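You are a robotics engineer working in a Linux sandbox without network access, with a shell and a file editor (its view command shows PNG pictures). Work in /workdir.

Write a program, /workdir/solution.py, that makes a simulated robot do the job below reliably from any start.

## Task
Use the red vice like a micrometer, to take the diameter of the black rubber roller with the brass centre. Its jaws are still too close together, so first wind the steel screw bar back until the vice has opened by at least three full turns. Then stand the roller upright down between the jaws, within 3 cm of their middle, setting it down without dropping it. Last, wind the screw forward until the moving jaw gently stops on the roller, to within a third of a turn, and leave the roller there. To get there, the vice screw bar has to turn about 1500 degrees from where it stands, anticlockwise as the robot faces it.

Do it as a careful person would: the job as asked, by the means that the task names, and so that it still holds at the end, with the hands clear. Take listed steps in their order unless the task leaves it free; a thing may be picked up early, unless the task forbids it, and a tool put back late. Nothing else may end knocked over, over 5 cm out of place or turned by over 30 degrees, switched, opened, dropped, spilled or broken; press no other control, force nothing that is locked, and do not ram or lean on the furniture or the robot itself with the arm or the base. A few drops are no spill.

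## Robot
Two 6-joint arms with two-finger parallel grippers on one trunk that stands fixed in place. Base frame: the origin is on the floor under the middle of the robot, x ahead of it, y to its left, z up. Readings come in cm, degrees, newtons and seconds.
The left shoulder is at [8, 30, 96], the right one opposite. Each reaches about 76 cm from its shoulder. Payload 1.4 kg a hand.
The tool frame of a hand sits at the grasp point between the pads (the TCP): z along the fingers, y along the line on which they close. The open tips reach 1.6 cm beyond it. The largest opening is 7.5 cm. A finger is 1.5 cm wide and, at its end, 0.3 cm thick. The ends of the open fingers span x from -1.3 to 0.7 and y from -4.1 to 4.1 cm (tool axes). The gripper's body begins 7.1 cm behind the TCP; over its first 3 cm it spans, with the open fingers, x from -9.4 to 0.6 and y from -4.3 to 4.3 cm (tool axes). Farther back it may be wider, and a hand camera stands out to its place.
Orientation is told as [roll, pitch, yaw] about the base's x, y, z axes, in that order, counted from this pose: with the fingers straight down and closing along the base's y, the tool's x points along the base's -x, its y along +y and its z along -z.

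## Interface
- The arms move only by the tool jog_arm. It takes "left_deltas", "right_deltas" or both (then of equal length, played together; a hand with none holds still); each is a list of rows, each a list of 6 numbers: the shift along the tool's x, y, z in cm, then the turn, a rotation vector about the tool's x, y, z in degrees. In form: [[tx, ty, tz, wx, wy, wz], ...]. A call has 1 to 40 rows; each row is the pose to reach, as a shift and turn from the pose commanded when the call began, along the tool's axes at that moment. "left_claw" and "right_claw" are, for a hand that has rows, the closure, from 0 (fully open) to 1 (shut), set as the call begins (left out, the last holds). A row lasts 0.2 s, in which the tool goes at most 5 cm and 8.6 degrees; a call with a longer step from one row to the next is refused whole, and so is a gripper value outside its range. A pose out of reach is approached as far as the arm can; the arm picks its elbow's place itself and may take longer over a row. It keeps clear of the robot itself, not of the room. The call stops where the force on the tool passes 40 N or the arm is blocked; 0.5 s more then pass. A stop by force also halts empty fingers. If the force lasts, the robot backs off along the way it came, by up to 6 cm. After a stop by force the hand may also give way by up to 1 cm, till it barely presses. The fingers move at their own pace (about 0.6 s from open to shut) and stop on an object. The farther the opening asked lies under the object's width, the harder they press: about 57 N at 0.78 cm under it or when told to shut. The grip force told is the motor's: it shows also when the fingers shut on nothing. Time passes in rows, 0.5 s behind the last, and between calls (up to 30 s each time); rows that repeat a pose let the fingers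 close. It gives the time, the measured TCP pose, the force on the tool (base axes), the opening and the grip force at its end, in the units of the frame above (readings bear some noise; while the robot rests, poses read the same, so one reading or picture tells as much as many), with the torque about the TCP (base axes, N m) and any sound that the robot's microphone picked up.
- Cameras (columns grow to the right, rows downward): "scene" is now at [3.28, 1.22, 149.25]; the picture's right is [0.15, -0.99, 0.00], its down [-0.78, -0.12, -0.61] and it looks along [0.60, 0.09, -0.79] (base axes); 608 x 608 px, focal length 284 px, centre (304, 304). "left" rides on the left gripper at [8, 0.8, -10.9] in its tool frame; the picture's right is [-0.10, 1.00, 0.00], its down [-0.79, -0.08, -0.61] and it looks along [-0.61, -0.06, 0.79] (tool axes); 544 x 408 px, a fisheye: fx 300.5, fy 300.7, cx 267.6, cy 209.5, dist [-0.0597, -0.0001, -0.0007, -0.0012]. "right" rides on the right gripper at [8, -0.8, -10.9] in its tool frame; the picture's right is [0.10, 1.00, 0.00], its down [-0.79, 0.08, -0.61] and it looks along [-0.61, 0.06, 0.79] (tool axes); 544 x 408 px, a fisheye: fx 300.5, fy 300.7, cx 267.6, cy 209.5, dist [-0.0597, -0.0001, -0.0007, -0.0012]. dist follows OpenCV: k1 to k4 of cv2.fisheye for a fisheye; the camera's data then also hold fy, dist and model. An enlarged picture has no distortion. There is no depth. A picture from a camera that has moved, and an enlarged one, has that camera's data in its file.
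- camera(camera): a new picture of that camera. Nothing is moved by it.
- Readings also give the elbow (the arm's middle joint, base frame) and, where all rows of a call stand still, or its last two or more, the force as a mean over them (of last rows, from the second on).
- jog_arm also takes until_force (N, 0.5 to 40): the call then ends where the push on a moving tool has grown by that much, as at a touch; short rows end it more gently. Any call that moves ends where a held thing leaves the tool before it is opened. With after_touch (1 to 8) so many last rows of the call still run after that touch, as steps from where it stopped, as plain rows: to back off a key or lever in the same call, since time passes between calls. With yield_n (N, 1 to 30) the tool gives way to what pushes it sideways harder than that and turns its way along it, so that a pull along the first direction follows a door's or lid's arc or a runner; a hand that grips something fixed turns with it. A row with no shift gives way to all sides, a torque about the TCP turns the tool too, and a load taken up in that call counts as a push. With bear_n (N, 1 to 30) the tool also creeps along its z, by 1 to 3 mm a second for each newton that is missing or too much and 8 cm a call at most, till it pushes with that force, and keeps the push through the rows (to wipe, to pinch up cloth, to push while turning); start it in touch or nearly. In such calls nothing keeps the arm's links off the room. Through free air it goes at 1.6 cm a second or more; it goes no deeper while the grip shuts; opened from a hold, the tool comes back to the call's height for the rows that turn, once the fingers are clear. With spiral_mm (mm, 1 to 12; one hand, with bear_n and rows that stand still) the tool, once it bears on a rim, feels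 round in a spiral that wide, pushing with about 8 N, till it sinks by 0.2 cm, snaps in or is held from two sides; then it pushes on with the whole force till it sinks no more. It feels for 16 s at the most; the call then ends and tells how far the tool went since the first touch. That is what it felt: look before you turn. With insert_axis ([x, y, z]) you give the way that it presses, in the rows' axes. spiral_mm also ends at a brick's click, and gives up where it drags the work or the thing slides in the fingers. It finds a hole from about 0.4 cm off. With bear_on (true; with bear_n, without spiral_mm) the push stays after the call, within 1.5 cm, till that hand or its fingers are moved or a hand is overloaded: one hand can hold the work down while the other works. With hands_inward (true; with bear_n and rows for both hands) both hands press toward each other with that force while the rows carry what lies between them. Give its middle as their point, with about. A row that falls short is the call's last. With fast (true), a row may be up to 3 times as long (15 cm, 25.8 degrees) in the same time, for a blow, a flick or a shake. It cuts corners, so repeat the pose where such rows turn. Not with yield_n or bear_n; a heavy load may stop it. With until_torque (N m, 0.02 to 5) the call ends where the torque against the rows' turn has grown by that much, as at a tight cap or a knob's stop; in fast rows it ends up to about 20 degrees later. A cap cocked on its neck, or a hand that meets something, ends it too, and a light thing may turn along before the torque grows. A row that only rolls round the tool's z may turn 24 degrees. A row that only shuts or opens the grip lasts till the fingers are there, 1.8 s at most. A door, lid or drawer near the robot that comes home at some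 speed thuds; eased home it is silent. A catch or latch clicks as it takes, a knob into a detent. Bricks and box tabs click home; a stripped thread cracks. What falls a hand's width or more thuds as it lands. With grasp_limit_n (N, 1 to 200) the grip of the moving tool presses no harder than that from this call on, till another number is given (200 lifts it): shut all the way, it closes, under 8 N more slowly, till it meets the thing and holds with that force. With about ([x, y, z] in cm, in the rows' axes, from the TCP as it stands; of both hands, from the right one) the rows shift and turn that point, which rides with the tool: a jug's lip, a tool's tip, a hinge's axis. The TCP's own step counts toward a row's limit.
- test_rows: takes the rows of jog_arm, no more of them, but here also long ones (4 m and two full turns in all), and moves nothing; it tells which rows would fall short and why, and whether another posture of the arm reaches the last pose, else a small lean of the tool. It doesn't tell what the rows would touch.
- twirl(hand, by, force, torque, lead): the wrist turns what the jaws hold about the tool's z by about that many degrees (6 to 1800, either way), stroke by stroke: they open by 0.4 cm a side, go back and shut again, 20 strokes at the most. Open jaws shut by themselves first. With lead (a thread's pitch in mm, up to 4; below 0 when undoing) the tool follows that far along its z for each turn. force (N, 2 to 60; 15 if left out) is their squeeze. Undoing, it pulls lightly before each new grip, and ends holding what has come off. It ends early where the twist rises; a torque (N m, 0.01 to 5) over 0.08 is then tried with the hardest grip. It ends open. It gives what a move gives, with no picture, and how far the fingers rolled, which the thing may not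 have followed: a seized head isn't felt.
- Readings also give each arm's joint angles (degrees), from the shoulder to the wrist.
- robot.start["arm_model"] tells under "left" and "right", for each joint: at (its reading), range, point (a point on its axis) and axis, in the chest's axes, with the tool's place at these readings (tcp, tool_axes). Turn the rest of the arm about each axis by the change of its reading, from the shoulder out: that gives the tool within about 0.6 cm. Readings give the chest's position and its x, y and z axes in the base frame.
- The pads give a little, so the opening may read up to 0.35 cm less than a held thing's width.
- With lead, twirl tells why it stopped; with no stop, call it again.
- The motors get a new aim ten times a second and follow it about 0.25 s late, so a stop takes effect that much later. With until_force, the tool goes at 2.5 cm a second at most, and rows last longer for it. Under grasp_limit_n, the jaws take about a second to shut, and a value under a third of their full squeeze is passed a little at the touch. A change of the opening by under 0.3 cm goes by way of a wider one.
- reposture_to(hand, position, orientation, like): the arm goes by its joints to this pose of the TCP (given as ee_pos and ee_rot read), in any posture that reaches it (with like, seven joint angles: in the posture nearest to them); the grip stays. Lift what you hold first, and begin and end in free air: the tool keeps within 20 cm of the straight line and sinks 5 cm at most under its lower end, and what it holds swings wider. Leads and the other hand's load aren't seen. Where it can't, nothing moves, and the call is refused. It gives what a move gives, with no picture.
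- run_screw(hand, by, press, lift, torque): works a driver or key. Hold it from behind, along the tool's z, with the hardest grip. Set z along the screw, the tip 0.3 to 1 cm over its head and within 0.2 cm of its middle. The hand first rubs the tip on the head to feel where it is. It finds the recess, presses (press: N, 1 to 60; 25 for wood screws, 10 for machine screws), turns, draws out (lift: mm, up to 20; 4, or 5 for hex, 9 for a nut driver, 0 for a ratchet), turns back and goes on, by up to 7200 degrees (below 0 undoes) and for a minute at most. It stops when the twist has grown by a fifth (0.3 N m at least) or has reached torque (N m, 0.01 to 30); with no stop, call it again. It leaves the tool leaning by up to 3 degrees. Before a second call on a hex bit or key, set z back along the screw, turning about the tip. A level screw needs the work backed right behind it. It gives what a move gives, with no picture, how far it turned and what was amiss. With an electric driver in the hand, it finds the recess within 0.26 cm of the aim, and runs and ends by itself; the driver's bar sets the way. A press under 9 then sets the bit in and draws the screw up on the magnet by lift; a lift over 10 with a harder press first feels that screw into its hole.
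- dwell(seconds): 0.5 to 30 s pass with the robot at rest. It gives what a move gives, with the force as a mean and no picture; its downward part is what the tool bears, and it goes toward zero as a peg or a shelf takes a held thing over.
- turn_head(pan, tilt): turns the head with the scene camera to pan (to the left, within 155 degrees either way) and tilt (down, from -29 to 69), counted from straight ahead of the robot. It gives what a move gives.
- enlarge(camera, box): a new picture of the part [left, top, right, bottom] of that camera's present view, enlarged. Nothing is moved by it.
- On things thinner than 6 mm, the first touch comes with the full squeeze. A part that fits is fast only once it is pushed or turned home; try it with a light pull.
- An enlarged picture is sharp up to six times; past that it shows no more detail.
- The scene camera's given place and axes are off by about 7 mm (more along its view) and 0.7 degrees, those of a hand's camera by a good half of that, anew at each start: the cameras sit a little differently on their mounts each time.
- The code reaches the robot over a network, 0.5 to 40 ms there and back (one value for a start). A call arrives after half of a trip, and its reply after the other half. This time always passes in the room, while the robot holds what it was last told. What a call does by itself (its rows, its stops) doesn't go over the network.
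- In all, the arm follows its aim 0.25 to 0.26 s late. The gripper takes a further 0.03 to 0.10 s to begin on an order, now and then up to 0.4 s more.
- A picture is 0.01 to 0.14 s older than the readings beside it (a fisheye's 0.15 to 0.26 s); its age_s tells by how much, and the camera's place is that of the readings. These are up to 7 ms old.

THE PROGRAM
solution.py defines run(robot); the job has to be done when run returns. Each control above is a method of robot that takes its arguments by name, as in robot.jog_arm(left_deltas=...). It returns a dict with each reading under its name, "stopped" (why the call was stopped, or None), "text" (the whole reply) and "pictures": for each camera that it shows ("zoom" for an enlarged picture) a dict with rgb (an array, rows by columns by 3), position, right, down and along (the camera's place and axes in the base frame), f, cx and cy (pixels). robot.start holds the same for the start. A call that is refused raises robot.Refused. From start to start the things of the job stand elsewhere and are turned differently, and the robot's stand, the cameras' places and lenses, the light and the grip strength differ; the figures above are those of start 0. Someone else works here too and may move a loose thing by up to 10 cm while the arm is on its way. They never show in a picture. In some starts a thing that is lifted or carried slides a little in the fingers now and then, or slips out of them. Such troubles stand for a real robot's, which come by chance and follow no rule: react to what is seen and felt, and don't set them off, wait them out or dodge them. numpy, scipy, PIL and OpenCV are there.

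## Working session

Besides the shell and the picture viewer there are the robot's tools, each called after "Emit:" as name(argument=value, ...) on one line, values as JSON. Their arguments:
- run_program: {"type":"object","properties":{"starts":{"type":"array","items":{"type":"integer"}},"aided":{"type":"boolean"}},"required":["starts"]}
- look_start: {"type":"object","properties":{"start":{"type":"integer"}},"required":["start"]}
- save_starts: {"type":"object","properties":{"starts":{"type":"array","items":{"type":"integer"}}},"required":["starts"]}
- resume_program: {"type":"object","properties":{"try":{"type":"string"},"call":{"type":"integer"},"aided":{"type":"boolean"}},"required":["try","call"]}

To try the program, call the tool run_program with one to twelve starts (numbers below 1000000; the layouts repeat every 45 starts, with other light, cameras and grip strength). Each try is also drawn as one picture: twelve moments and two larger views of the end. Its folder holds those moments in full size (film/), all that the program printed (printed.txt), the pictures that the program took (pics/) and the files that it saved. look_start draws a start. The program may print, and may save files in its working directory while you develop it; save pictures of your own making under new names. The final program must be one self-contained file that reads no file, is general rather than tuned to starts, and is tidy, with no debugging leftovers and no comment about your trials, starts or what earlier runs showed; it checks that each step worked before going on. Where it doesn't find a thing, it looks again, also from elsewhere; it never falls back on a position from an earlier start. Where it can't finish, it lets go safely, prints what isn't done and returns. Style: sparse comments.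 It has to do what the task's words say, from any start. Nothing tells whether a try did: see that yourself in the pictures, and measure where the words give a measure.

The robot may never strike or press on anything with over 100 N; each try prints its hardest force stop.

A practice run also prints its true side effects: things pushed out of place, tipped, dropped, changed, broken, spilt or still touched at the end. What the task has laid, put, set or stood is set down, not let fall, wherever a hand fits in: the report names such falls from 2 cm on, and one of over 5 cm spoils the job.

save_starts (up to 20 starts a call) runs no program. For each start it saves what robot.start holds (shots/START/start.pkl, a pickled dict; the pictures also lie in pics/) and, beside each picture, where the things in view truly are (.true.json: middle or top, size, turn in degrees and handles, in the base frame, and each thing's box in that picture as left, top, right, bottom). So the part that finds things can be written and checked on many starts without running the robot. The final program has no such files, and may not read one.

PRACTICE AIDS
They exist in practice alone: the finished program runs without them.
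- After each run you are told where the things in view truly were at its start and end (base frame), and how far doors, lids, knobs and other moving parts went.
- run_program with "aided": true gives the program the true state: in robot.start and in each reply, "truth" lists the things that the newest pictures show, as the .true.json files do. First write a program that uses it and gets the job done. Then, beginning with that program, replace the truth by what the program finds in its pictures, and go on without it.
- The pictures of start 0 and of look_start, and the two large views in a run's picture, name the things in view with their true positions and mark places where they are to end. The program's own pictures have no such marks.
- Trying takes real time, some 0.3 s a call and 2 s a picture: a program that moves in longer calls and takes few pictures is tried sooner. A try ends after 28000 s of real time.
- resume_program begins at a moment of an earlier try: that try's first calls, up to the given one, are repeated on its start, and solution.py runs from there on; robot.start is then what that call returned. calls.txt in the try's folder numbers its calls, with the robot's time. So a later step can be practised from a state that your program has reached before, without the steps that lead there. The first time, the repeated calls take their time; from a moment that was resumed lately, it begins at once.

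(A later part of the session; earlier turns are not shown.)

View /workdir/v/sheet0.png

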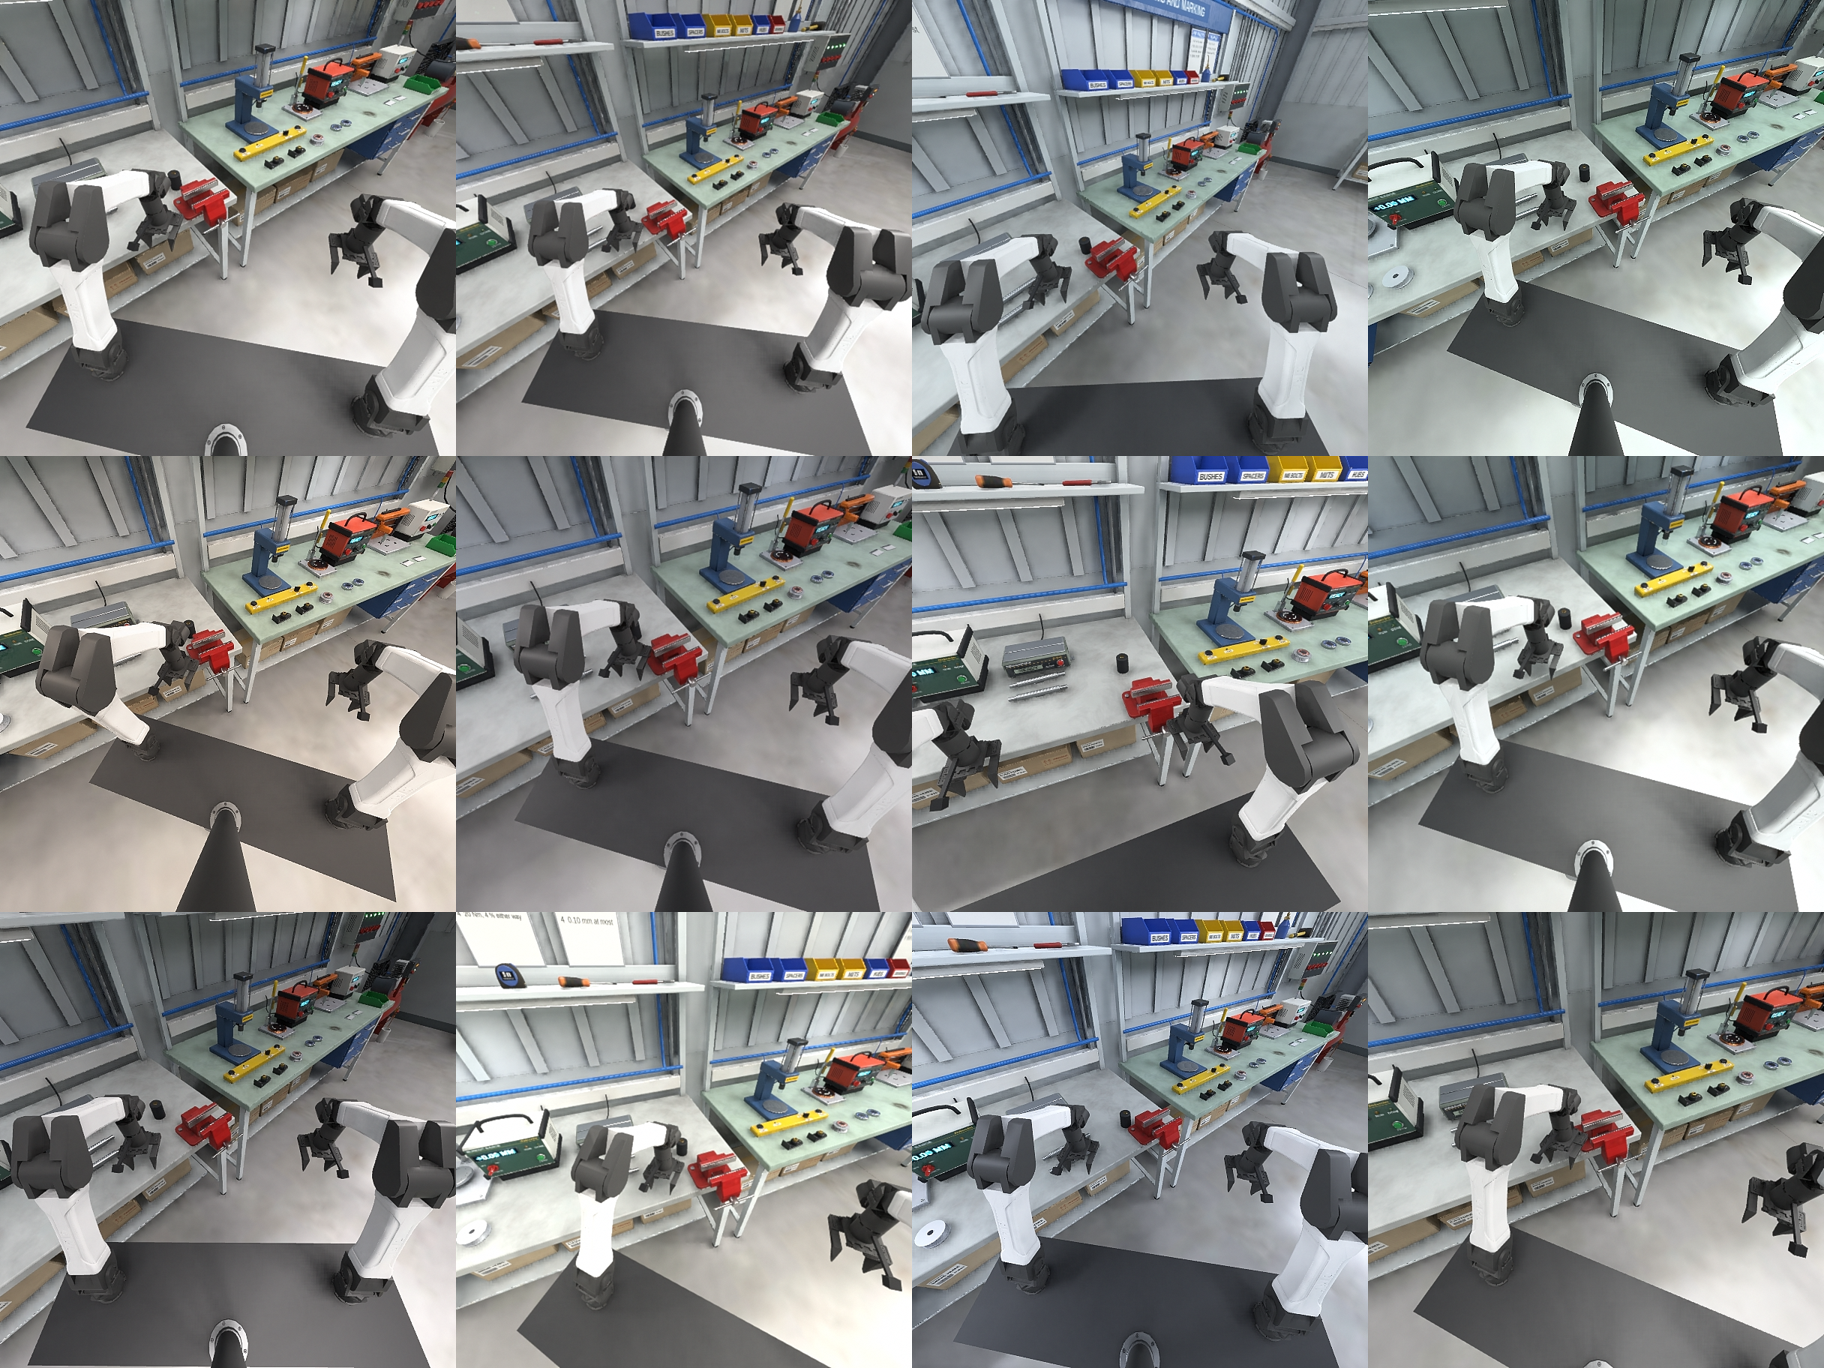

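View /workdir/v/sheet1.png

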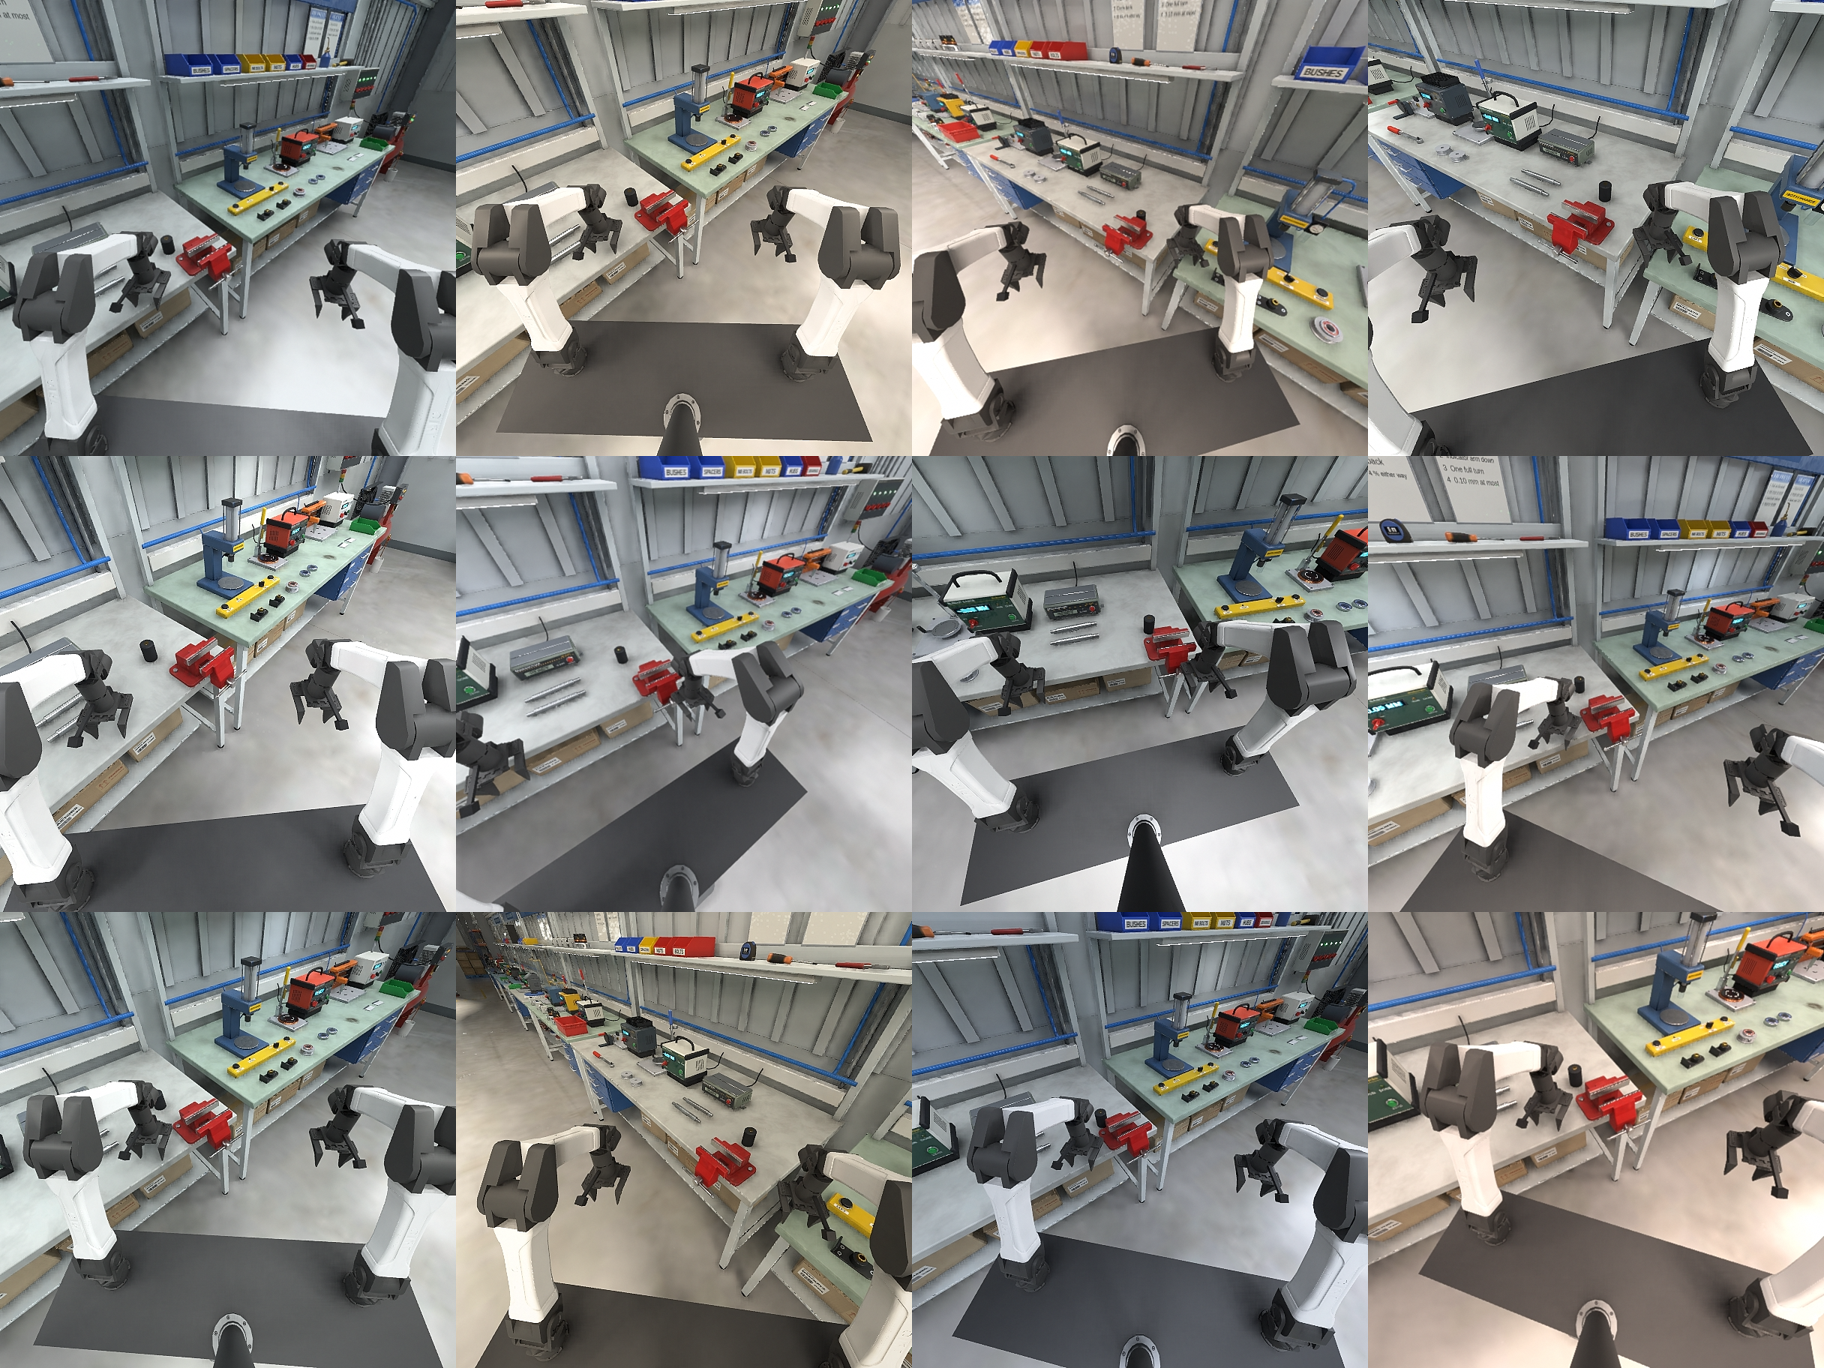

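```bash
cd /workdir; cat > solution.py <<'E'
import numpy as np
def run(robot):
    print(robot.start.get('truth'))
    r=robot.enlarge(camera='scene',box=[210,215,330,335])
    print(r['text']); print({k:v for k,v in r['pictures']['zoom'].items() if k!='rgb'}, r['pictures']['zoom']['rgb'].shape)
    r=robot.enlarge(camera='scene',box=[250,260,330,330])
    print(r['text'])
    r=robot.jog_arm(left_deltas=[[0,0,-4*(i+1),0,0,0] for i in range(5)],right_deltas=[[0,0,-4*(i+1),0,0,0] for i in range(5)])
    print(r['text']); print(r.keys(), r['pictures'].keys())
    r=robot.test_rows(left_deltas=[[-60,0,0,0,0,0]])
    print(r)
    r=robot.camera(camera='left')
    print(r['text'])
    r=robot.enlarge(camera='left',box=[0,200,200,400])
    print(r['text']); print({k:v for k,v in r['pictures']['zoom'].items() if k!='rgb'}, r['pictures']['zoom']['rgb'].shape)
E
```

```text
(no output)
```

Emit:
run_program(starts=[0], aided=true)

```text
start 0: the program ran to its end; ended at 1 s after 6 calls; force stops 0; side effects: none; picture: runs/005_start0/film.png
truly, at the start (base frame, cm): vice screw bar middle [52.1, 11.1, 89.6], turned to 2880.0 degrees (shut 0.0, open 200.0); bumper roller middle [72.8, 35.1, 88.9], turned 150.0 degrees; vice jaw middle [57.4, 16.4, 92.0], slid to 4.8 (shut 0.0, open 8.0); drive shaft middle [48.1, 62.1, 86.2], turned -44.0 degrees; drive shaft middle [53.7, 68.0, 86.2], turned -41.0 degrees; demagnetiser hold button middle [64.6, 64.6, 89.3], slid to -0.0 (shut 0.0, open 0.4)
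truly, at the end (base frame, cm): vice screw bar middle [52.1, 11.1, 89.6], turned to 2880.0 degrees (shut 0.0, open 200.0); bumper roller middle [72.8, 35.1, 88.9], turned 150.0 degrees; vice jaw middle [57.4, 16.4, 92.0], slid to 4.8 (shut 0.0, open 8.0); drive shaft middle [48.1, 62.1, 86.2], turned -44.0 degrees; drive shaft middle [53.7, 68.0, 86.2], turned -41.0 degrees; demagnetiser hold button middle [64.6, 64.6, 89.3], slid to -0.0 (shut 0.0, open 0.4)
truly, parts that move: vice screw bar turns from 0 (shut) to 200 (open) degrees: 2880 at the start, 2880 to 2880 on the way, 2880 at the end; vice jaw slides from 0 (shut) to 80 (open) mm: 48 at the start, 48 to 48 on the way, 48 at the end; demagnetiser hold button slides from 0 (shut) to 4 (open) mm: -0 at the start, -0 to -0 on the way, -0 at the end
t the tool's z of: [120.0, -120.0]
right joints allow a turn about the tool's z of: [120.0, -120.0]
chest position: [-0.01, 0.0, 95.99]
chest axes: [[1.0, 0.0, 0.0], [0.0, 1.0, 0.0], [0.0, 0.0, 1.0]]
head pan, tilt: [8.8, 52.4]
dict_keys(['stopped', 'text', 't', 'left_ee_pos', 'left_ee_rot', 'left_contact_force', 'left_torque', 'left_gripper_width', 'left_finger_force', 'left_joint angles', 'left_elbow', 'left hand out of reach, approached as far as the arm can', 'right_ee_pos', 'right_ee_rot', 'right_contact_force', 'right_torque', 'right_gripper_width', 'right_finger_force', 'right_joint angles', 'right_elbow', 'right hand out of reach, approached as far as the arm can', "left joints allow a turn about the tool's z of", "right joints allow a turn about the tool's z of", 'chest position', 'chest axes', 'head pan, tilt', 'truth', 'pictures']) dict_keys([])
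{'stopped': None, 'text': 'left hand would fall short: row 1 (row 1: joint 4 at its end (1 is at the shoulder); short by 59.6 cm and 0.0 degrees; no clear posture reaches the last pose from here)', 'left hand would fall short': 'row 1 (row 1: joint 4 at its end (1 is at the shoulder); short by 59.6 cm and 0.0 degrees; no clear posture reaches the last pose from here)', 'truth': [{'name': 'vice screw bar', 'centre': [52.1, 11.1, 89.6], 'handles': [[52.0, 11.0, 89.6]], 'moves': 'turns', 'axis': [-0.71, -0.71, 0.0], 'pivot': [53.2, 12.2, 89.6], 'now': 2880.0, 'shut_open': [0.0, 200.0]}, {'name': 'bumper roller', 'centre': [72.8, 35.1, 88.9], 'size': [5.2, 5.2, 7.9], 'yaw': 150.0, 'tilt': 0, 'foot_top_z': [85.0, 92.9]}, {'name': 'vice jaw', 'centre': [57.4, 16.4, 92.0], 'moves': 'slides', 'axis': [-0.71, -0.71, 0.0], 'now': 4.8, 'shut_open': [0.0, 8.0]}, {'name': 'drive shaft', 'centre': [48.1, 62.1, 86.2], 'size': [22.0, 2.4, 2.4], 'yaw': -44.0, 'tilt': 0, 'foot_top_z': [85.0, 87.4]}, {'name': 'drive shaft', 'centre': [53.7, 68.0, 86.2], 'size': [22.0, 2.4, 2.4], 'yaw': -41.0, 'tilt': 0, 'foot_top_z': [85.0, 87.4]}, {'name': 'demagnetiser hold button', 'centre': [64.6, 64.6, 89.3], 'handles': [[64.3, 64.3, 89.3]], 'moves': 'slides', 'axis': [0.71, 0.71, 0.0], 'now': -0.0, 'shut_open': [0.0, 0.4]}], 'pictures': {}}
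taken
0.83 times; it has an f, cx and cy of its own
{'position': array([ 31.59,  30.71, 111.82]), 'right': array([ 0.1046,  0.9945, -0.0061]), 'down': array([ 0.7801, -0.0782,  0.6208]), 'along': array([ 0.6169, -0.0697, -0.7839]), 'f': 248.1, 'cx': 531.8, 'cy': 11.8, 'age_s': 0.18} (544, 544, 3)
```

```bash
cd /workdir; ls -R runs/005_start0; cat runs/005_start0/printed.txt | head -80; cat runs/005_start0/calls.txt
```

```text
runs/005_start0:
calls.txt
film
film.png
pics
printed.txt
solution.py

runs/005_start0/film:
00_0s.png
01_0s.png
02_0s.png
03_0s.png
04_0s.png
05_0s.png
06_1s.png
07_1s.png
08_1s.png
09_1s.png
10_1s.png
11_1s.png

runs/005_start0/pics:
000_left.json
000_left.png
000_right.json
000_right.png
000_scene.json
000_scene.png
001_zoom.json
001_zoom.png
002_zoom.json
002_zoom.png
005_left.json
005_left.png
006_zoom.json
006_zoom.png
[{'name': 'vice screw bar', 'centre': [52.1, 11.1, 89.6], 'handles': [[52.0, 11.0, 89.6]], 'moves': 'turns', 'axis': [-0.71, -0.71, 0.0], 'pivot': [53.2, 12.2, 89.6], 'now': 2880.0, 'shut_open': [0.0, 200.0]}, {'name': 'bumper roller', 'centre': [72.8, 35.1, 88.9], 'size': [5.2, 5.2, 7.9], 'yaw': 150.0, 'tilt': 0, 'foot_top_z': [85.0, 92.9]}, {'name': 'vice jaw', 'centre': [57.4, 16.4, 92.0], 'moves': 'slides', 'axis': [-0.71, -0.71, 0.0], 'now': 4.8, 'shut_open': [0.0, 8.0]}, {'name': 'drive shaft', 'centre': [48.1, 62.1, 86.2], 'size': [22.0, 2.4, 2.4], 'yaw': -44.0, 'tilt': 0, 'foot_top_z': [85.0, 87.4]}, {'name': 'drive shaft', 'centre': [53.7, 68.0, 86.2], 'size': [22.0, 2.4, 2.4], 'yaw': -41.0, 'tilt': 0, 'foot_top_z': [85.0, 87.4]}, {'name': 'demagnetiser hold button', 'centre': [64.6, 64.6, 89.3], 'handles': [[64.3, 64.3, 89.3]], 'moves': 'slides', 'axis': [0.71, 0.71, 0.0], 'now': -0.0, 'shut_open': [0.0, 0.4]}]
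5.07 times; it has an f, cx and cy of its own
{'position': array([  3.28,   1.22, 149.25]), 'right': array([ 0.1533, -0.9882,  0.    ]), 'down': array([-0.7824, -0.1214, -0.6108]), 'along': array([ 0.6036,  0.0937, -0.7918]), 'f': 1441.7, 'cx': 476.3, 'cy': 450.9, 'age_s': 0.019} (608, 608, 3)
7.60 times; it has an f, cx and cy of its own
t: 1.4
left_ee_pos: [39.72, 29.8, 101.07]
left_ee_rot: [-0.4, -0.7, -0.5]
left_contact_force: [-4.8, -0.7, -2.4]
left_torque: [-0.02, -0.01, 0.03]
left_gripper_width: 7.49
left_finger_force: 0.2
left_joint angles: [0.1, 25.0, 0.0, 66.9, 87.5, 89.6, -0.3]
left_elbow: [18.94, 30.27, 119.84]
left hand out of reach, approached as far as the arm can: row 4 (row 4: joint 4 at its end (1 is at the shoulder); short by 3.3 cm and 0.0 degrees)
right_ee_pos: [39.67, -30.13, 100.9]
right_ee_rot: [-0.4, 0.0, 0.2]
right_contact_force: [-4.0, -0.6, -2.0]
right_torque: [-0.02, -0.03, 0.02]
right_gripper_width: 7.51
right_finger_force: 0.0
right_joint angles: [0.0, 25.5, 0.0, 66.6, 87.9, 90.4, -0.2]
right_elbow: [19.33, -29.88, 119.64]
right hand out of reach, approached as far as the arm can: row 4 (row 4: joint 4 at its end (1 is at the shoulder); short by 3.7 cm and 0.0 degrees)
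left joints allow a turn about the tool's z of: [120.0, -120.0]
right joints allow a turn about the tool's z of: [120.0, -120.0]
chest position: [-0.01, 0.0, 95.99]
chest axes: [[1.0, 0.0, 0.0], [0.0, 1.0, 0.0], [0.0, 0.0, 1.0]]
head pan, tilt: [8.8, 52.4]
dict_keys(['stopped', 'text', 't', 'left_ee_pos', 'left_ee_rot', 'left_contact_force', 'left_torque', 'left_gripper_width', 'left_finger_force', 'left_joint angles', 'left_elbow', 'left hand out of reach, approached as far as the arm can', 'right_ee_pos', 'right_ee_rot', 'right_contact_force', 'right_torque', 'right_gripper_width', 'right_finger_force', 'right_joint angles', 'right_elbow', 'right hand out of reach, approached as far as the arm can', "left joints allow a turn about the tool's z of", "right joints allow a turn about the tool's z of", 'chest position', 'chest axes', 'head pan, tilt', 'truth', 'pictures']) dict_keys([])
{'stopped': None, 'text': 'left hand would fall short: row 1 (row 1: joint 4 at its end (1 is at the shoulder); short by 59.6 cm and 0.0 degrees; no clear posture reaches the last pose from here)', 'left hand would fall short': 'row 1 (row 1: joint 4 at its end (1 is at the shoulder); short by 59.6 cm and 0.0 degrees; no clear posture reaches the last pose from here)', 'truth': [{'name': 'vice screw bar', 'centre': [52.1, 11.1, 89.6], 'handles': [[52.0, 11.0, 89.6]], 'moves': 'turns', 'axis': [-0.71, -0.71, 0.0], 'pivot': [53.2, 12.2, 89.6], 'now': 2880.0, 'shut_open': [0.0, 200.0]}, {'name': 'bumper roller', 'centre': [72.8, 35.1, 88.9], 'size': [5.2, 5.2, 7.9], 'yaw': 150.0, 'tilt': 0, 'foot_top_z': [85.0, 92.9]}, {'name': 'vice jaw', 'centre': [57.4, 16.4, 92.0], 'moves': 'slides', 'axis': [-0.71, -0.71, 0.0], 'now': 4.8, 'shut_open': [0.0, 8.0]}, {'name': 'drive shaft', 'centre': [48.1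, 62.1, 86.2], 'size': [22.0, 2.4, 2.4], 'yaw': -44.0, 'tilt': 0, 'foot_top_z': [85.0, 87.4]}, {'name': 'drive shaft', 'centre': [53.7, 68.0, 86.2], 'size': [22.0, 2.4, 2.4], 'yaw': -41.0, 'tilt': 0, 'foot_top_z': [85.0, 87.4]}, {'name': 'demagnetiser hold button', 'centre': [64.6, 64.6, 89.3], 'handles': [[64.3, 64.3, 89.3]], 'moves': 'slides', 'axis': [0.71, 0.71, 0.0], 'now': -0.0, 'shut_open': [0.0, 0.4]}], 'pictures': {}}
taken
0.83 times; it has an f, cx and cy of its own
{'position': array([ 31.59,  30.71, 111.82]), 'right': array([ 0.1046,  0.9945, -0.0061]), 'down': array([ 0.7801, -0.0782,  0.6208]), 'along': array([ 0.6169, -0.0697, -0.7839]), 'f': 248.1, 'cx': 531.8, 'cy': 11.8, 'age_s': 0.18} (544, 544, 3)
1 0.0 s enlarge
2 0.1 s enlarge
3 1.4 s jog_arm
4 1.4 s test_rows
5 1.4 s camera
6 1.4 s enlarge
```

View /workdir/runs/005_start0/pics/001_zoom.png

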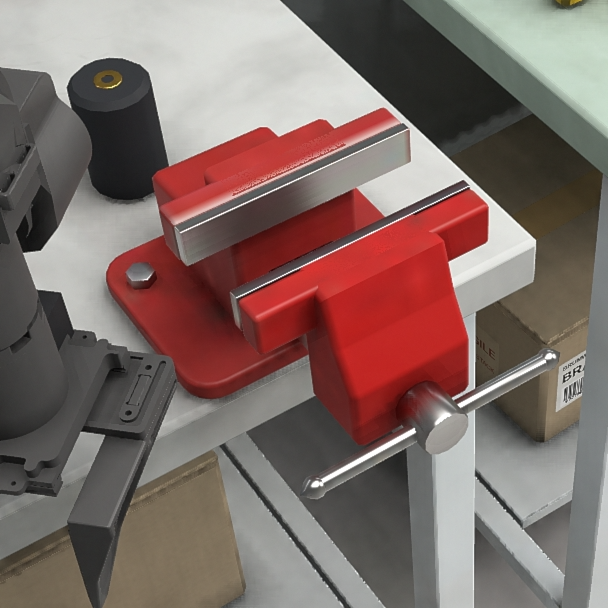

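View /workdir/runs/005_start0/pics/002_zoom.png

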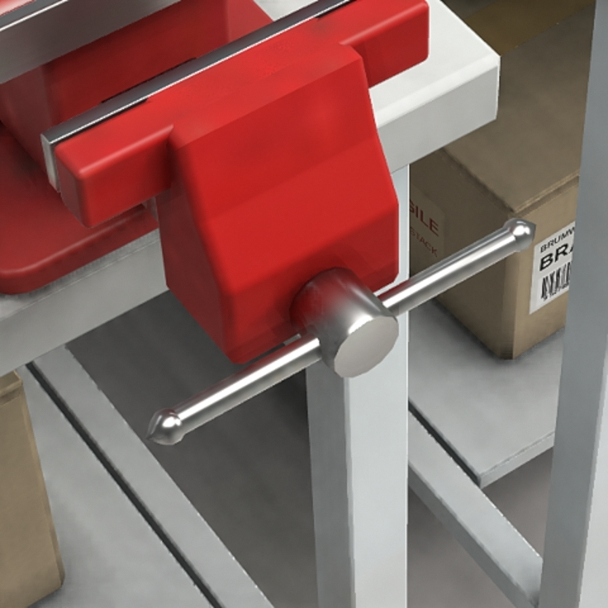

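View /workdir/runs/005_start0/film.png

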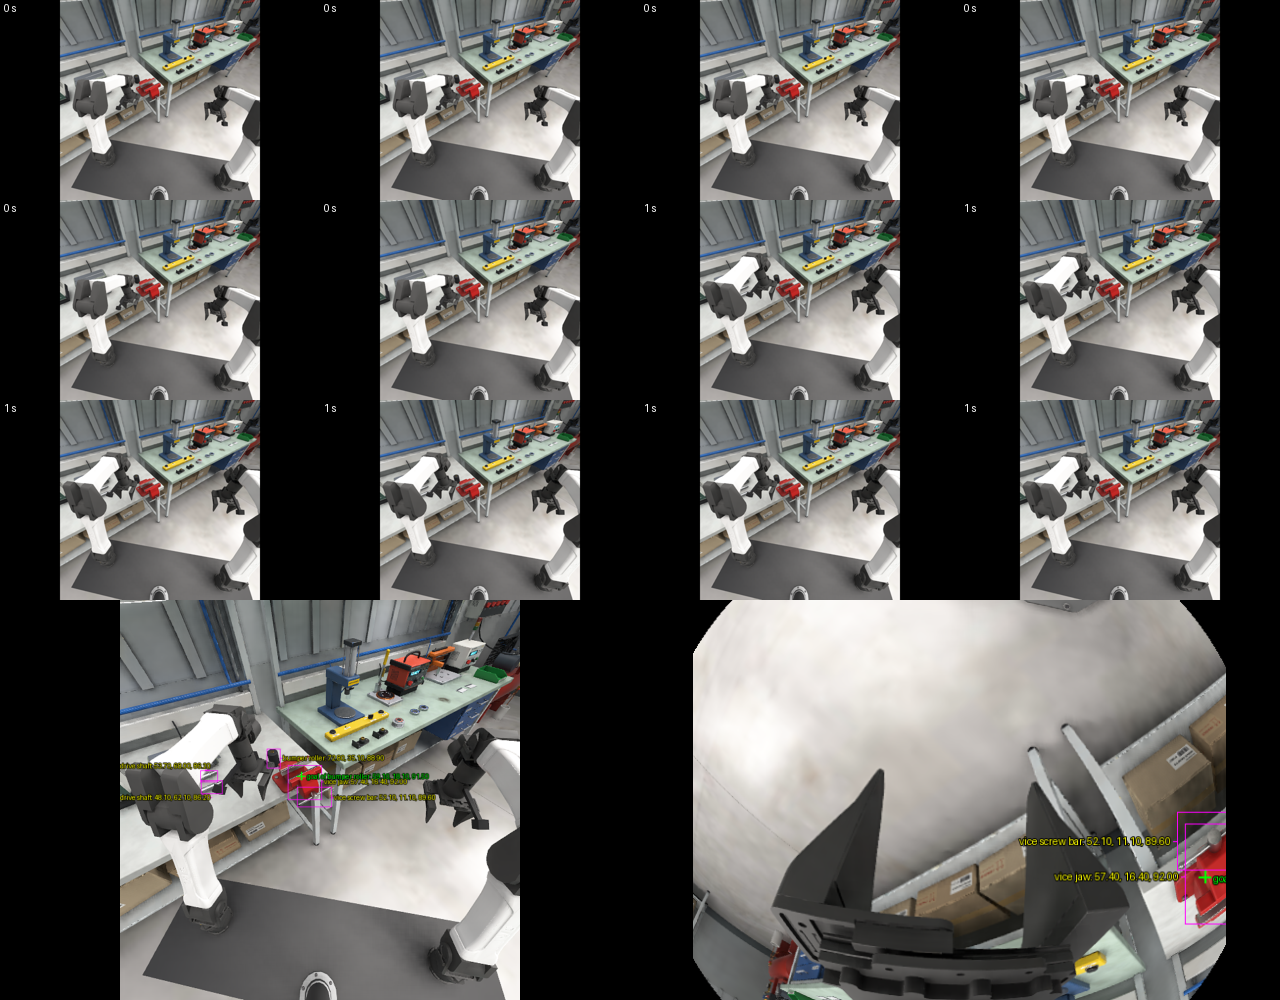

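```bash
cd /workdir; cat > kin.py <<'E'
import numpy as np
from scipy.spatial.transform import Rotation as Rot
R0=np.diag([-1.,1,-1])
def rv(v): return Rot.from_rotvec(np.radians(v)).as_matrix()
def Rz(a): return rv([0,0,a])
def Ry(a): return rv([0,a,0])
def Rx(a): return rv([a,0,0])
def hand(yaw,dip,roll=0):
    return Rz(yaw)@Ry(dip-90)@R0@Rz(roll)
class Kin:
    def __init__(s,m,chest):
        s.idx=[0,1,3,4,5,6]
        s.at=np.array(m['at'])[s.idx]; s.rng=np.array(m['range'])[s.idx]
        s.pt=np.array(m['point'])[s.idx]+chest; s.ax=np.array(m['axis'])[s.idx]
        s.ax/=np.linalg.norm(s.ax,axis=1)[:,None]
        s.tcp=np.array(m['tcp'])+chest; s.R=Rot.from_matrix(np.array(m['tool_axes']).T).as_matrix()
    def fk(s,q):
        R=np.eye(3);t=np.zeros(3);P=[];A=[]
        for i in range(6):
            P.append(R@s.pt[i]+t);A.append(R@s.ax[i])
            r=rv(s.ax[i]*(q[i]-s.at[i]))
            t=R@(s.pt[i]-r@s.pt[i])+t;R=R@r
        return R@s.tcp+t,R@s.R,np.array(P),np.array(A)
    def ik(s,p,R,q=None):
        q=s.at.copy() if q is None else np.array(q,float)
        for it in range(60):
            p1,R1,P,A=s.fk(q)
            e=np.r_[p-p1,20*Rot.from_matrix(R@R1.T).as_rotvec()]
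            if np.linalg.norm(e)<0.02: break
            J=np.vstack([np.cross(A,p1-P).T,20*A.T])
            d=np.degrees(np.linalg.solve(J.T@J+1.0*np.eye(6),J.T@e))
            q=np.clip(q+d*min(1,25/np.abs(d).max()),s.rng[:,0],s.rng[:,1])
        return q,np.linalg.norm(e)
E
cat > t1.py <<'E'
import pickle,numpy as np
from kin import *
np.set_printoptions(precision=0,suppress=True,linewidth=200)
d=pickle.load(open('shots/0/start.pkl','rb'))
K={h:Kin(d['arm_model'][h],np.array(d['chest position'])) for h in('left','right')}
for name,c,yaw in [('a',(52.1,11.1),45),('b',(41.5,14.6),45),('c',(55.6,-6.6),45),('d',(55.6,7.6),45),('e',(48.6,.5),45),('f',(39.7,-24),0),('g',(39.7,-29),0),('h',(50,.9),-45)]:
    a=Rz(yaw)@[1,0,0];l=Rz(yaw)@[0,1,0]
    for h in K:
        out=[]
        for dip in (0,15,30,45):
          for dy in (0,-20,20):
            R=hand(yaw+dy,dip);ok=True;mm=999;q=None
            for back in (0,6):
              for th in range(0,360,45):
                p=np.r_[c,89.6]-a*back+5.5*(l*np.cos(np.radians(th))+np.array([0,0,1])*np.sin(np.radians(th)))
                q,e=K[h].ik(p,R,q)
                if e>.1: ok=False;break
                mm=min(mm,(q-K[h].rng[:,0]).min(),(K[h].rng[:,1]-q).min())
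              if not ok:break
            if ok: out.append(f'{dip}/{dy}:{mm:.0f}')
        print(name,h,out)
E
python3 t1.py
```

```text
a left ['0/-20:2', '15/0:1', '15/-20:22', '30/0:6', '30/-20:35', '45/0:1', '45/-20:38']
a right ['0/0:5', '0/-20:7', '0/20:8', '15/0:33', '15/-20:36', '15/20:39', '30/0:63', '30/-20:64', '30/20:57', '45/0:43', '45/-20:38', '45/20:30']
b left ['15/-20:15', '30/0:13', '30/-20:30', '45/0:19', '45/-20:43']
b right ['0/-20:1', '15/0:26', '15/-20:34', '15/20:27', '30/0:54', '30/-20:52', '30/20:55', '45/0:60', '45/-20:53', '45/20:59']
c left []
c right ['0/20:2', '15/0:28', '15/-20:23', '15/20:29', '30/0:49', '30/-20:47', '30/20:40', '45/0:60', '45/-20:62', '45/20:43']
d left ['0/-20:11', '15/-20:22', '30/-20:35', '45/-20:23']
d right ['0/0:6', '0/-20:7', '0/20:11', '15/0:34', '15/-20:35', '15/20:42', '30/0:64', '30/-20:65', '30/20:52', '45/0:36', '45/-20:36']
e left ['0/-20:1', '15/-20:14', '30/-20:25']
e right ['15/0:20', '15/-20:20', '15/20:30', '30/0:42', '30/-20:43', '30/20:47', '45/0:57', '45/-20:57', '45/20:58']
f left ['0/-20:20', '15/-20:35']
f right ['30/0:1', '30/-20:7', '30/20:1', '45/0:16', '45/-20:20', '45/20:15']
g left []
g right ['30/-20:3', '30/20:2', '45/0:14', '45/-20:17', '45/20:16']
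h left ['15/0:21', '15/-20:32', '15/20:20', '30/0:43', '30/-20:46', '30/20:43', '45/0:58', '45/-20:56', '45/20:58']
h right ['0/20:2', '15/20:14']
```

```bash
cd /workdir; cat > lib0.py <<'E'

def to_euler(R): return Rot.from_matrix(R@R0.T).as_euler('xyz',degrees=True)
def from_euler(e): return Rot.from_euler('xyz',e,degrees=True).as_matrix()@R0
def rvec(R): return np.degrees(Rot.from_matrix(R).as_rotvec())
np.set_printoptions(precision=2,suppress=True,linewidth=200)
class Arm:
    def __init__(s,robot,side):
        s.robot=robot;s.side=side
        s.read(robot.start)
        if 'arm_model' in robot.start: s.kin=Kin(robot.start['arm_model'][side],np.array(robot.start['chest position']))
        s.cp,s.cR=s.p.copy(),s.R.copy()
    def read(s,r):
        g=lambda k:r[s.side+'_'+k]
        s.p=np.array(g('ee_pos'),float);s.R=from_euler(g('ee_rot'));s.f=np.array(g('contact_force'));s.tq=np.array(g('torque'))
        s.w=g('gripper_width');s.ff=g('finger_force');s.q=np.array(g('joint angles'))[[0,1,3,4,5,6]];s.r=r
        return r
    def show(s,tag=''):
        print(tag,s.side,'t',s.r['t'],'p',s.p,'err',s.p-s.cp,rvec(s.R@s.cR.T),'F',s.f,'T',s.tq,'w',s.w,s.ff,'q',s.q,s.r['stopped'] or '',[ (k,v) for k,v in s.r.items() if 'reach' in k])
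    def rows(s,poses,claw=None,**kw):
        for i in range(0,len(poses),40):
            ch=poses[i:i+40]
            rows=[[float(x) for x in np.r_[s.cR.T@(p-s.cp),rvec(s.cR.T@R)]] for p,R in ch]
            a={s.side+'_deltas':rows}
            if claw is not None:a[s.side+'_claw']=claw
            r=s.read(s.robot.jog_arm(**a,**kw))
            if r['stopped']:
                s.cp,s.cR=s.p.copy(),s.R.copy();return r
            s.cp,s.cR=ch[-1]
        return r
    def line(s,p,R=None,step=3.,turn=6.,hold=0,**kw):
        R=s.cR if R is None else R;p=np.array(p,float)
        w=rvec(s.cR.T@R);n=int(max(1,np.ceil(np.linalg.norm(p-s.cp)/step),np.ceil(np.linalg.norm(w)/turn)))
        return s.rows([(s.cp+(p-s.cp)*k/n,s.cR@rv(w*k/n)) for k in range(1,n+1)]+[(p,R)]*hold,**kw)
    def repos(s,p,R):
        r=s.read(s.robot.reposture_to(hand=s.side,position=[float(x) for x in p],orientation=[float(x) for x in to_euler(R)]))
        s.cp,s.cR=np.array(p,float),R;return r
def project(pic,P):
    d=np.atleast_2d(P)-pic['position'];x,y,z=d@pic['right'],d@pic['down'],d@pic['along']
    if pic.get('model')=='fisheye':
        r=np.hypot(x,y)+1e-9;t=np.arctan2(r,z);k=pic['dist'];td=t*(1+k[0]*t**2+k[1]*t**4+k[2]*t**6+k[3]*t**8)
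        return np.stack([pic['cx']+pic['f']*td*x/r,pic['cy']+pic['fy']*td*y/r],-1)
    return np.stack([pic['cx']+pic['f']*x/z,pic['cy']+pic['f']*y/z],-1)
def zoom_at(robot,scene,P,half):
    u=project(scene,P)[0];h=half*scene['f']/((np.array(P)-scene['position'])@scene['along'])
    return robot.enlarge(camera='scene',box=[int(u[0]-h),int(u[1]-h),int(u[0]-h)+int(2*h),int(u[1]-h)+int(2*h)])['pictures']['zoom']
E
cat > m1.py <<'E'
def run(robot):
    T={t['name']:t for t in robot.start['truth']}
    b=T['vice screw bar'];c=np.array(b['centre']);a=-np.array(b['axis']);a/=np.linalg.norm(a);yaw=np.degrees(np.arctan2(a[1],a[0]));l=np.cross([0,0,1],a)
    L,Rr=Arm(robot,'left'),Arm(robot,'right')
    sc=robot.start['pictures']['scene']
    L.line([38,34,100],hand(20,60));L.show()
    L.line([25,55,105],hand(50,50));L.show()
    zoom_at(robot,sc,c+a*9,16)
    A=Rr
    A.line([40,-30,98],hand(0,70));A.show()
    A.line([38,-5,105],hand(45,20,90));A.show()
    zoom_at(robot,sc,A.p-A.R[:,2]*7,16)
    A.line([38,-5,105],hand(45,20,0),claw=1,hold=4);A.show()
    zoom_at(robot,sc,A.p-A.R[:,2]*7,16)
    A.line([38,-5,105],hand(45,20,90));A.show()
    zoom_at(robot,sc,A.p-A.R[:,2]*7,16)
    A.line([38,-5,105],hand(45,30,0),claw=0);A.show()
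    for p,R in [(c-a*8+[0,0,8],hand(yaw,45)),(c-a*8+[0,0,1],hand(yaw,30)),(c-a*6+[0,0,10],hand(yaw,60)),(c+a*6+[0,0,16],hand(yaw,65)),(c-a*5-l*12+[0,0,12],hand(yaw+30,50)),(c+a*5-l*17+[0,0,12],hand(yaw+60,50))]:
        A.line(p,R);A.show()
        robot.camera(camera='right')
E
cat kin.py lib0.py m1.py > solution.py
```

```text
(no output)
```

Emit:
run_program(starts=[0], aided=true)

```text
start 0: the program ran to its end; ended at 28 s after 23 calls; force stops 0; side effects: none; picture: runs/006_start0/film.png
truly, at the start (base frame, cm): vice screw bar middle [52.1, 11.1, 89.6], turned to 2880.0 degrees (shut 0.0, open 200.0); bumper roller middle [72.8, 35.1, 88.9], turned 150.0 degrees; vice jaw middle [57.4, 16.4, 92.0], slid to 4.8 (shut 0.0, open 8.0); drive shaft middle [48.1, 62.1, 86.2], turned -44.0 degrees; drive shaft middle [53.7, 68.0, 86.2], turned -41.0 degrees; demagnetiser hold button middle [64.6, 64.6, 89.3], slid to -0.0 (shut 0.0, open 0.4)
truly, at the end (base frame, cm): vice screw bar middle [52.1, 11.1, 89.6], turned to 2880.0 degrees (shut 0.0, open 200.0); bumper roller middle [72.8, 35.1, 88.9], turned 150.0 degrees; vice jaw middle [57.4, 16.4, 92.0], slid to 4.8 (shut 0.0, open 8.0); drive shaft middle [48.1, 62.1, 86.2], turned -44.0 degrees; drive shaft middle [53.7, 68.0, 86.2], turned -41.0 degrees; bushed bracket middle [98.1, -7.6, 86.7], turned -41.0 degrees; demagnetiser hold button middle [64.6, 64.6, 89.3], slid to -0.0 (shut 0.0, open 0.4)
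truly, parts that move: vice screw bar turns from 0 (shut) to 200 (open) degrees: 2880 at the start, 2880 to 2880 on the way, 2880 at the end; vice jaw slides from 0 (shut) to 80 (open) mm: 48 at the start, 48 to 48 on the way, 48 at the end; demagnetiser hold button slides from 0 (shut) to 4 (open) mm: -0 at the start, -0 to -0 on the way, -0 at the end; runout gauge zero button slides from 0 (shut) to 4 (open) mm: -0 at the start, -0 to -0 on the way, -0 at the end; runout gauge power switch turns from 0 (shut) to 90 (open) degrees: 90 at the start, 90 to 90 on the way, 90 at the end; pressed-in bush slides from 0 (shut) to 10 (open) mm: 0 at the start, 0 to 0 on the way, 0 at the end
] F [-3.7 -2.9 -4.5] T [-0.01 -0.04 -0.1 ] w 7.49 0.1 q [-53.4 -16.5 109.3  47.8  87.9  -2.6]  []
 right t 5.6 p [ 40.01 -30.06  97.84] err [ 0.01 -0.06 -0.16] [-0.19  0.3   0.23] F [ 6.9 -0.7  3. ] T [-0.07  0.05  0.  ] w 7.51 0.0 q [ 0.   6.1 98.3 55.8 90.1 -0.3]  []
 right t 8.7 p [ 38.23  -4.95 104.85] err [ 0.23  0.05 -0.15] [-0.14  0.14  0.1 ] F [ 3.2 -0.5  0. ] T [-0.05 -0.01  0.08] w 7.51 0.1 q [ 24.1 -13.2 136.4 -11.6  70.3  82.4]  []
 right t 13.0 p [ 38.02  -5.   104.56] err [ 0.02  0.   -0.44] [-0.13  0.43 -0.14] F [ 2.1 -0.3 -1.8] T [0.04 0.01 0.  ] w 0.0 41.6 q [ 34.3 -15.4 129.1  -2.9  80.   -3.5]  []
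 right t 16.6 p [ 37.85  -4.92 105.27] err [-0.15  0.08  0.27] [-0.35 -0.5   0.2 ] F [-1.5  0.8  1.7] T [-0.07  0.05  0.01] w 0.0 41.7 q [ 24.6 -14.4 136.5 -11.   70.9  82.2]  []
 right t 20.3 p [ 37.81  -5.13 104.82] err [-0.19 -0.13 -0.18] [ 0.35  0.21 -0.21] F [-2.3 -1.  -1. ] T [ 0.07  0.05 -0.03] w 7.53 0.1 q [ 35.  -11.6 118.   13.9  81.3  -4.6]  []
 right t 22.0 p [46.48  5.16 97.85] err [ 0.04 -0.28  0.25] [ 0.64 -0.35  0.31] F [-6.6 -6.6 -3. ] T [ 0.04 -0.06  0.07] w 7.53 0.0 q [40.1 27.9 79.3 27.2 86.2 -3.5]  []
 right t 23.1 p [46.72  5.49 90.57] err [ 0.28  0.05 -0.03] [-0.32 -0.18 -0.11] F [3.7 3.6 0.3] T [-0.08  0.03  0.01] w 7.53 0.1 q [ 40.1  26.8 108.2 -14.9  86.   -2.7]  []
 right t 24.6 p [47.9   6.67 99.65] err [ 0.04 -0.19  0.05] [ 2.5  -2.03 -0.19] F [-5.4 -5.2 -2. ] T [ 0.05 -0.03 -0.01] w 7.53 0.1 q [40.7 54.5 23.8 68.6 87.5 -3.3]  [('right hand out of reach, approached as far as the arm can', "row 5 (row 5: the arm can't take that pose from this posture; short by 0.6 cm and 2.0 degrees)")]
 right t 25.4 p [47.9   6.67 99.66] err [-8.44 -8.67 -5.94] [ 6.03 -5.57 -0.2 ] F [-4.7 -4.2 -2.3] T [ 0.09 -0.01 -0.03] w 7.53 0.1 q [40.7 54.5 23.8 68.7 87.5 -3.3]  [('right hand out of reach, approached as far as the arm can', "row 1 (row 1: the arm can't take that pose from this posture; short by 2.6 cm and 1.0 degrees)")]
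 right t 27.1 p [49.06 -9.13 93.18] err [-7.99 -8.21 -8.42] [ 4.58 -4.38 -0.52] F [ 3.7  1.8 -0.7] T [-0.04  0.02 -0.13] w 7.53 0.1 q [ 17.5  25.7  90.7  32.5  54.7 -48. ]  []
 right t 28.5 p [55.88 -7.08 94.61] err [-11.78  -9.69  -6.99] [  5.15  -4.9  -10.78] F [-9.4 -1.2 -2.1] T [-0.05 -0.05 -0.03] w 7.53 0.0 q [ 16.3  58.9  28.9  75.1  48.2 -73.4]  [('right hand out of reach, approached as far as the arm can', "row 4 (row 4: the arm can't take that pose from this posture; short by 1.7 cm and 5.0 degrees)")]
```

```bash
cd /workdir; cat > sheet.py <<'E'
import sys
from PIL import Image, ImageDraw
out=sys.argv[1];cols=int(sys.argv[2]);sc=float(sys.argv[3]);fs=sys.argv[4:]
ims=[Image.open(f).convert('RGB') for f in fs]
w=int(max(i.width for i in ims)*sc);h=int(max(i.height for i in ims)*sc)
W=Image.new('RGB',(cols*w,-(-len(ims)//cols)*h))
for k,i in enumerate(ims):
    i=i.resize((int(i.width*sc),int(i.height*sc)),Image.LANCZOS);ImageDraw.Draw(i).text((3,3),fs[k].replace('runs/','').replace('pics/',''),fill=(255,255,0))
    W.paste(i,(k%cols*w,k//cols*h))
W.save(out)
E
ls runs/006_start0/pics/*.png; python3 sheet.py v/a.png 2 1 runs/006_start0/pics/*zoom.png;  python3 sheet.py v/b.png 3 1 $(ls runs/006_start0/pics/*right.png | tail -6)
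```

```text
runs/006_start0/pics/000_left.png
runs/006_start0/pics/000_right.png
runs/006_start0/pics/000_scene.png
runs/006_start0/pics/003_zoom.png
runs/006_start0/pics/007_zoom.png
runs/006_start0/pics/010_zoom.png
runs/006_start0/pics/012_zoom.png
runs/006_start0/pics/016_right.png
runs/006_start0/pics/018_right.png
runs/006_start0/pics/020_right.png
runs/006_start0/pics/023_right.png
runs/006_start0/pics/025_right.png
runs/006_start0/pics/027_right.png
```

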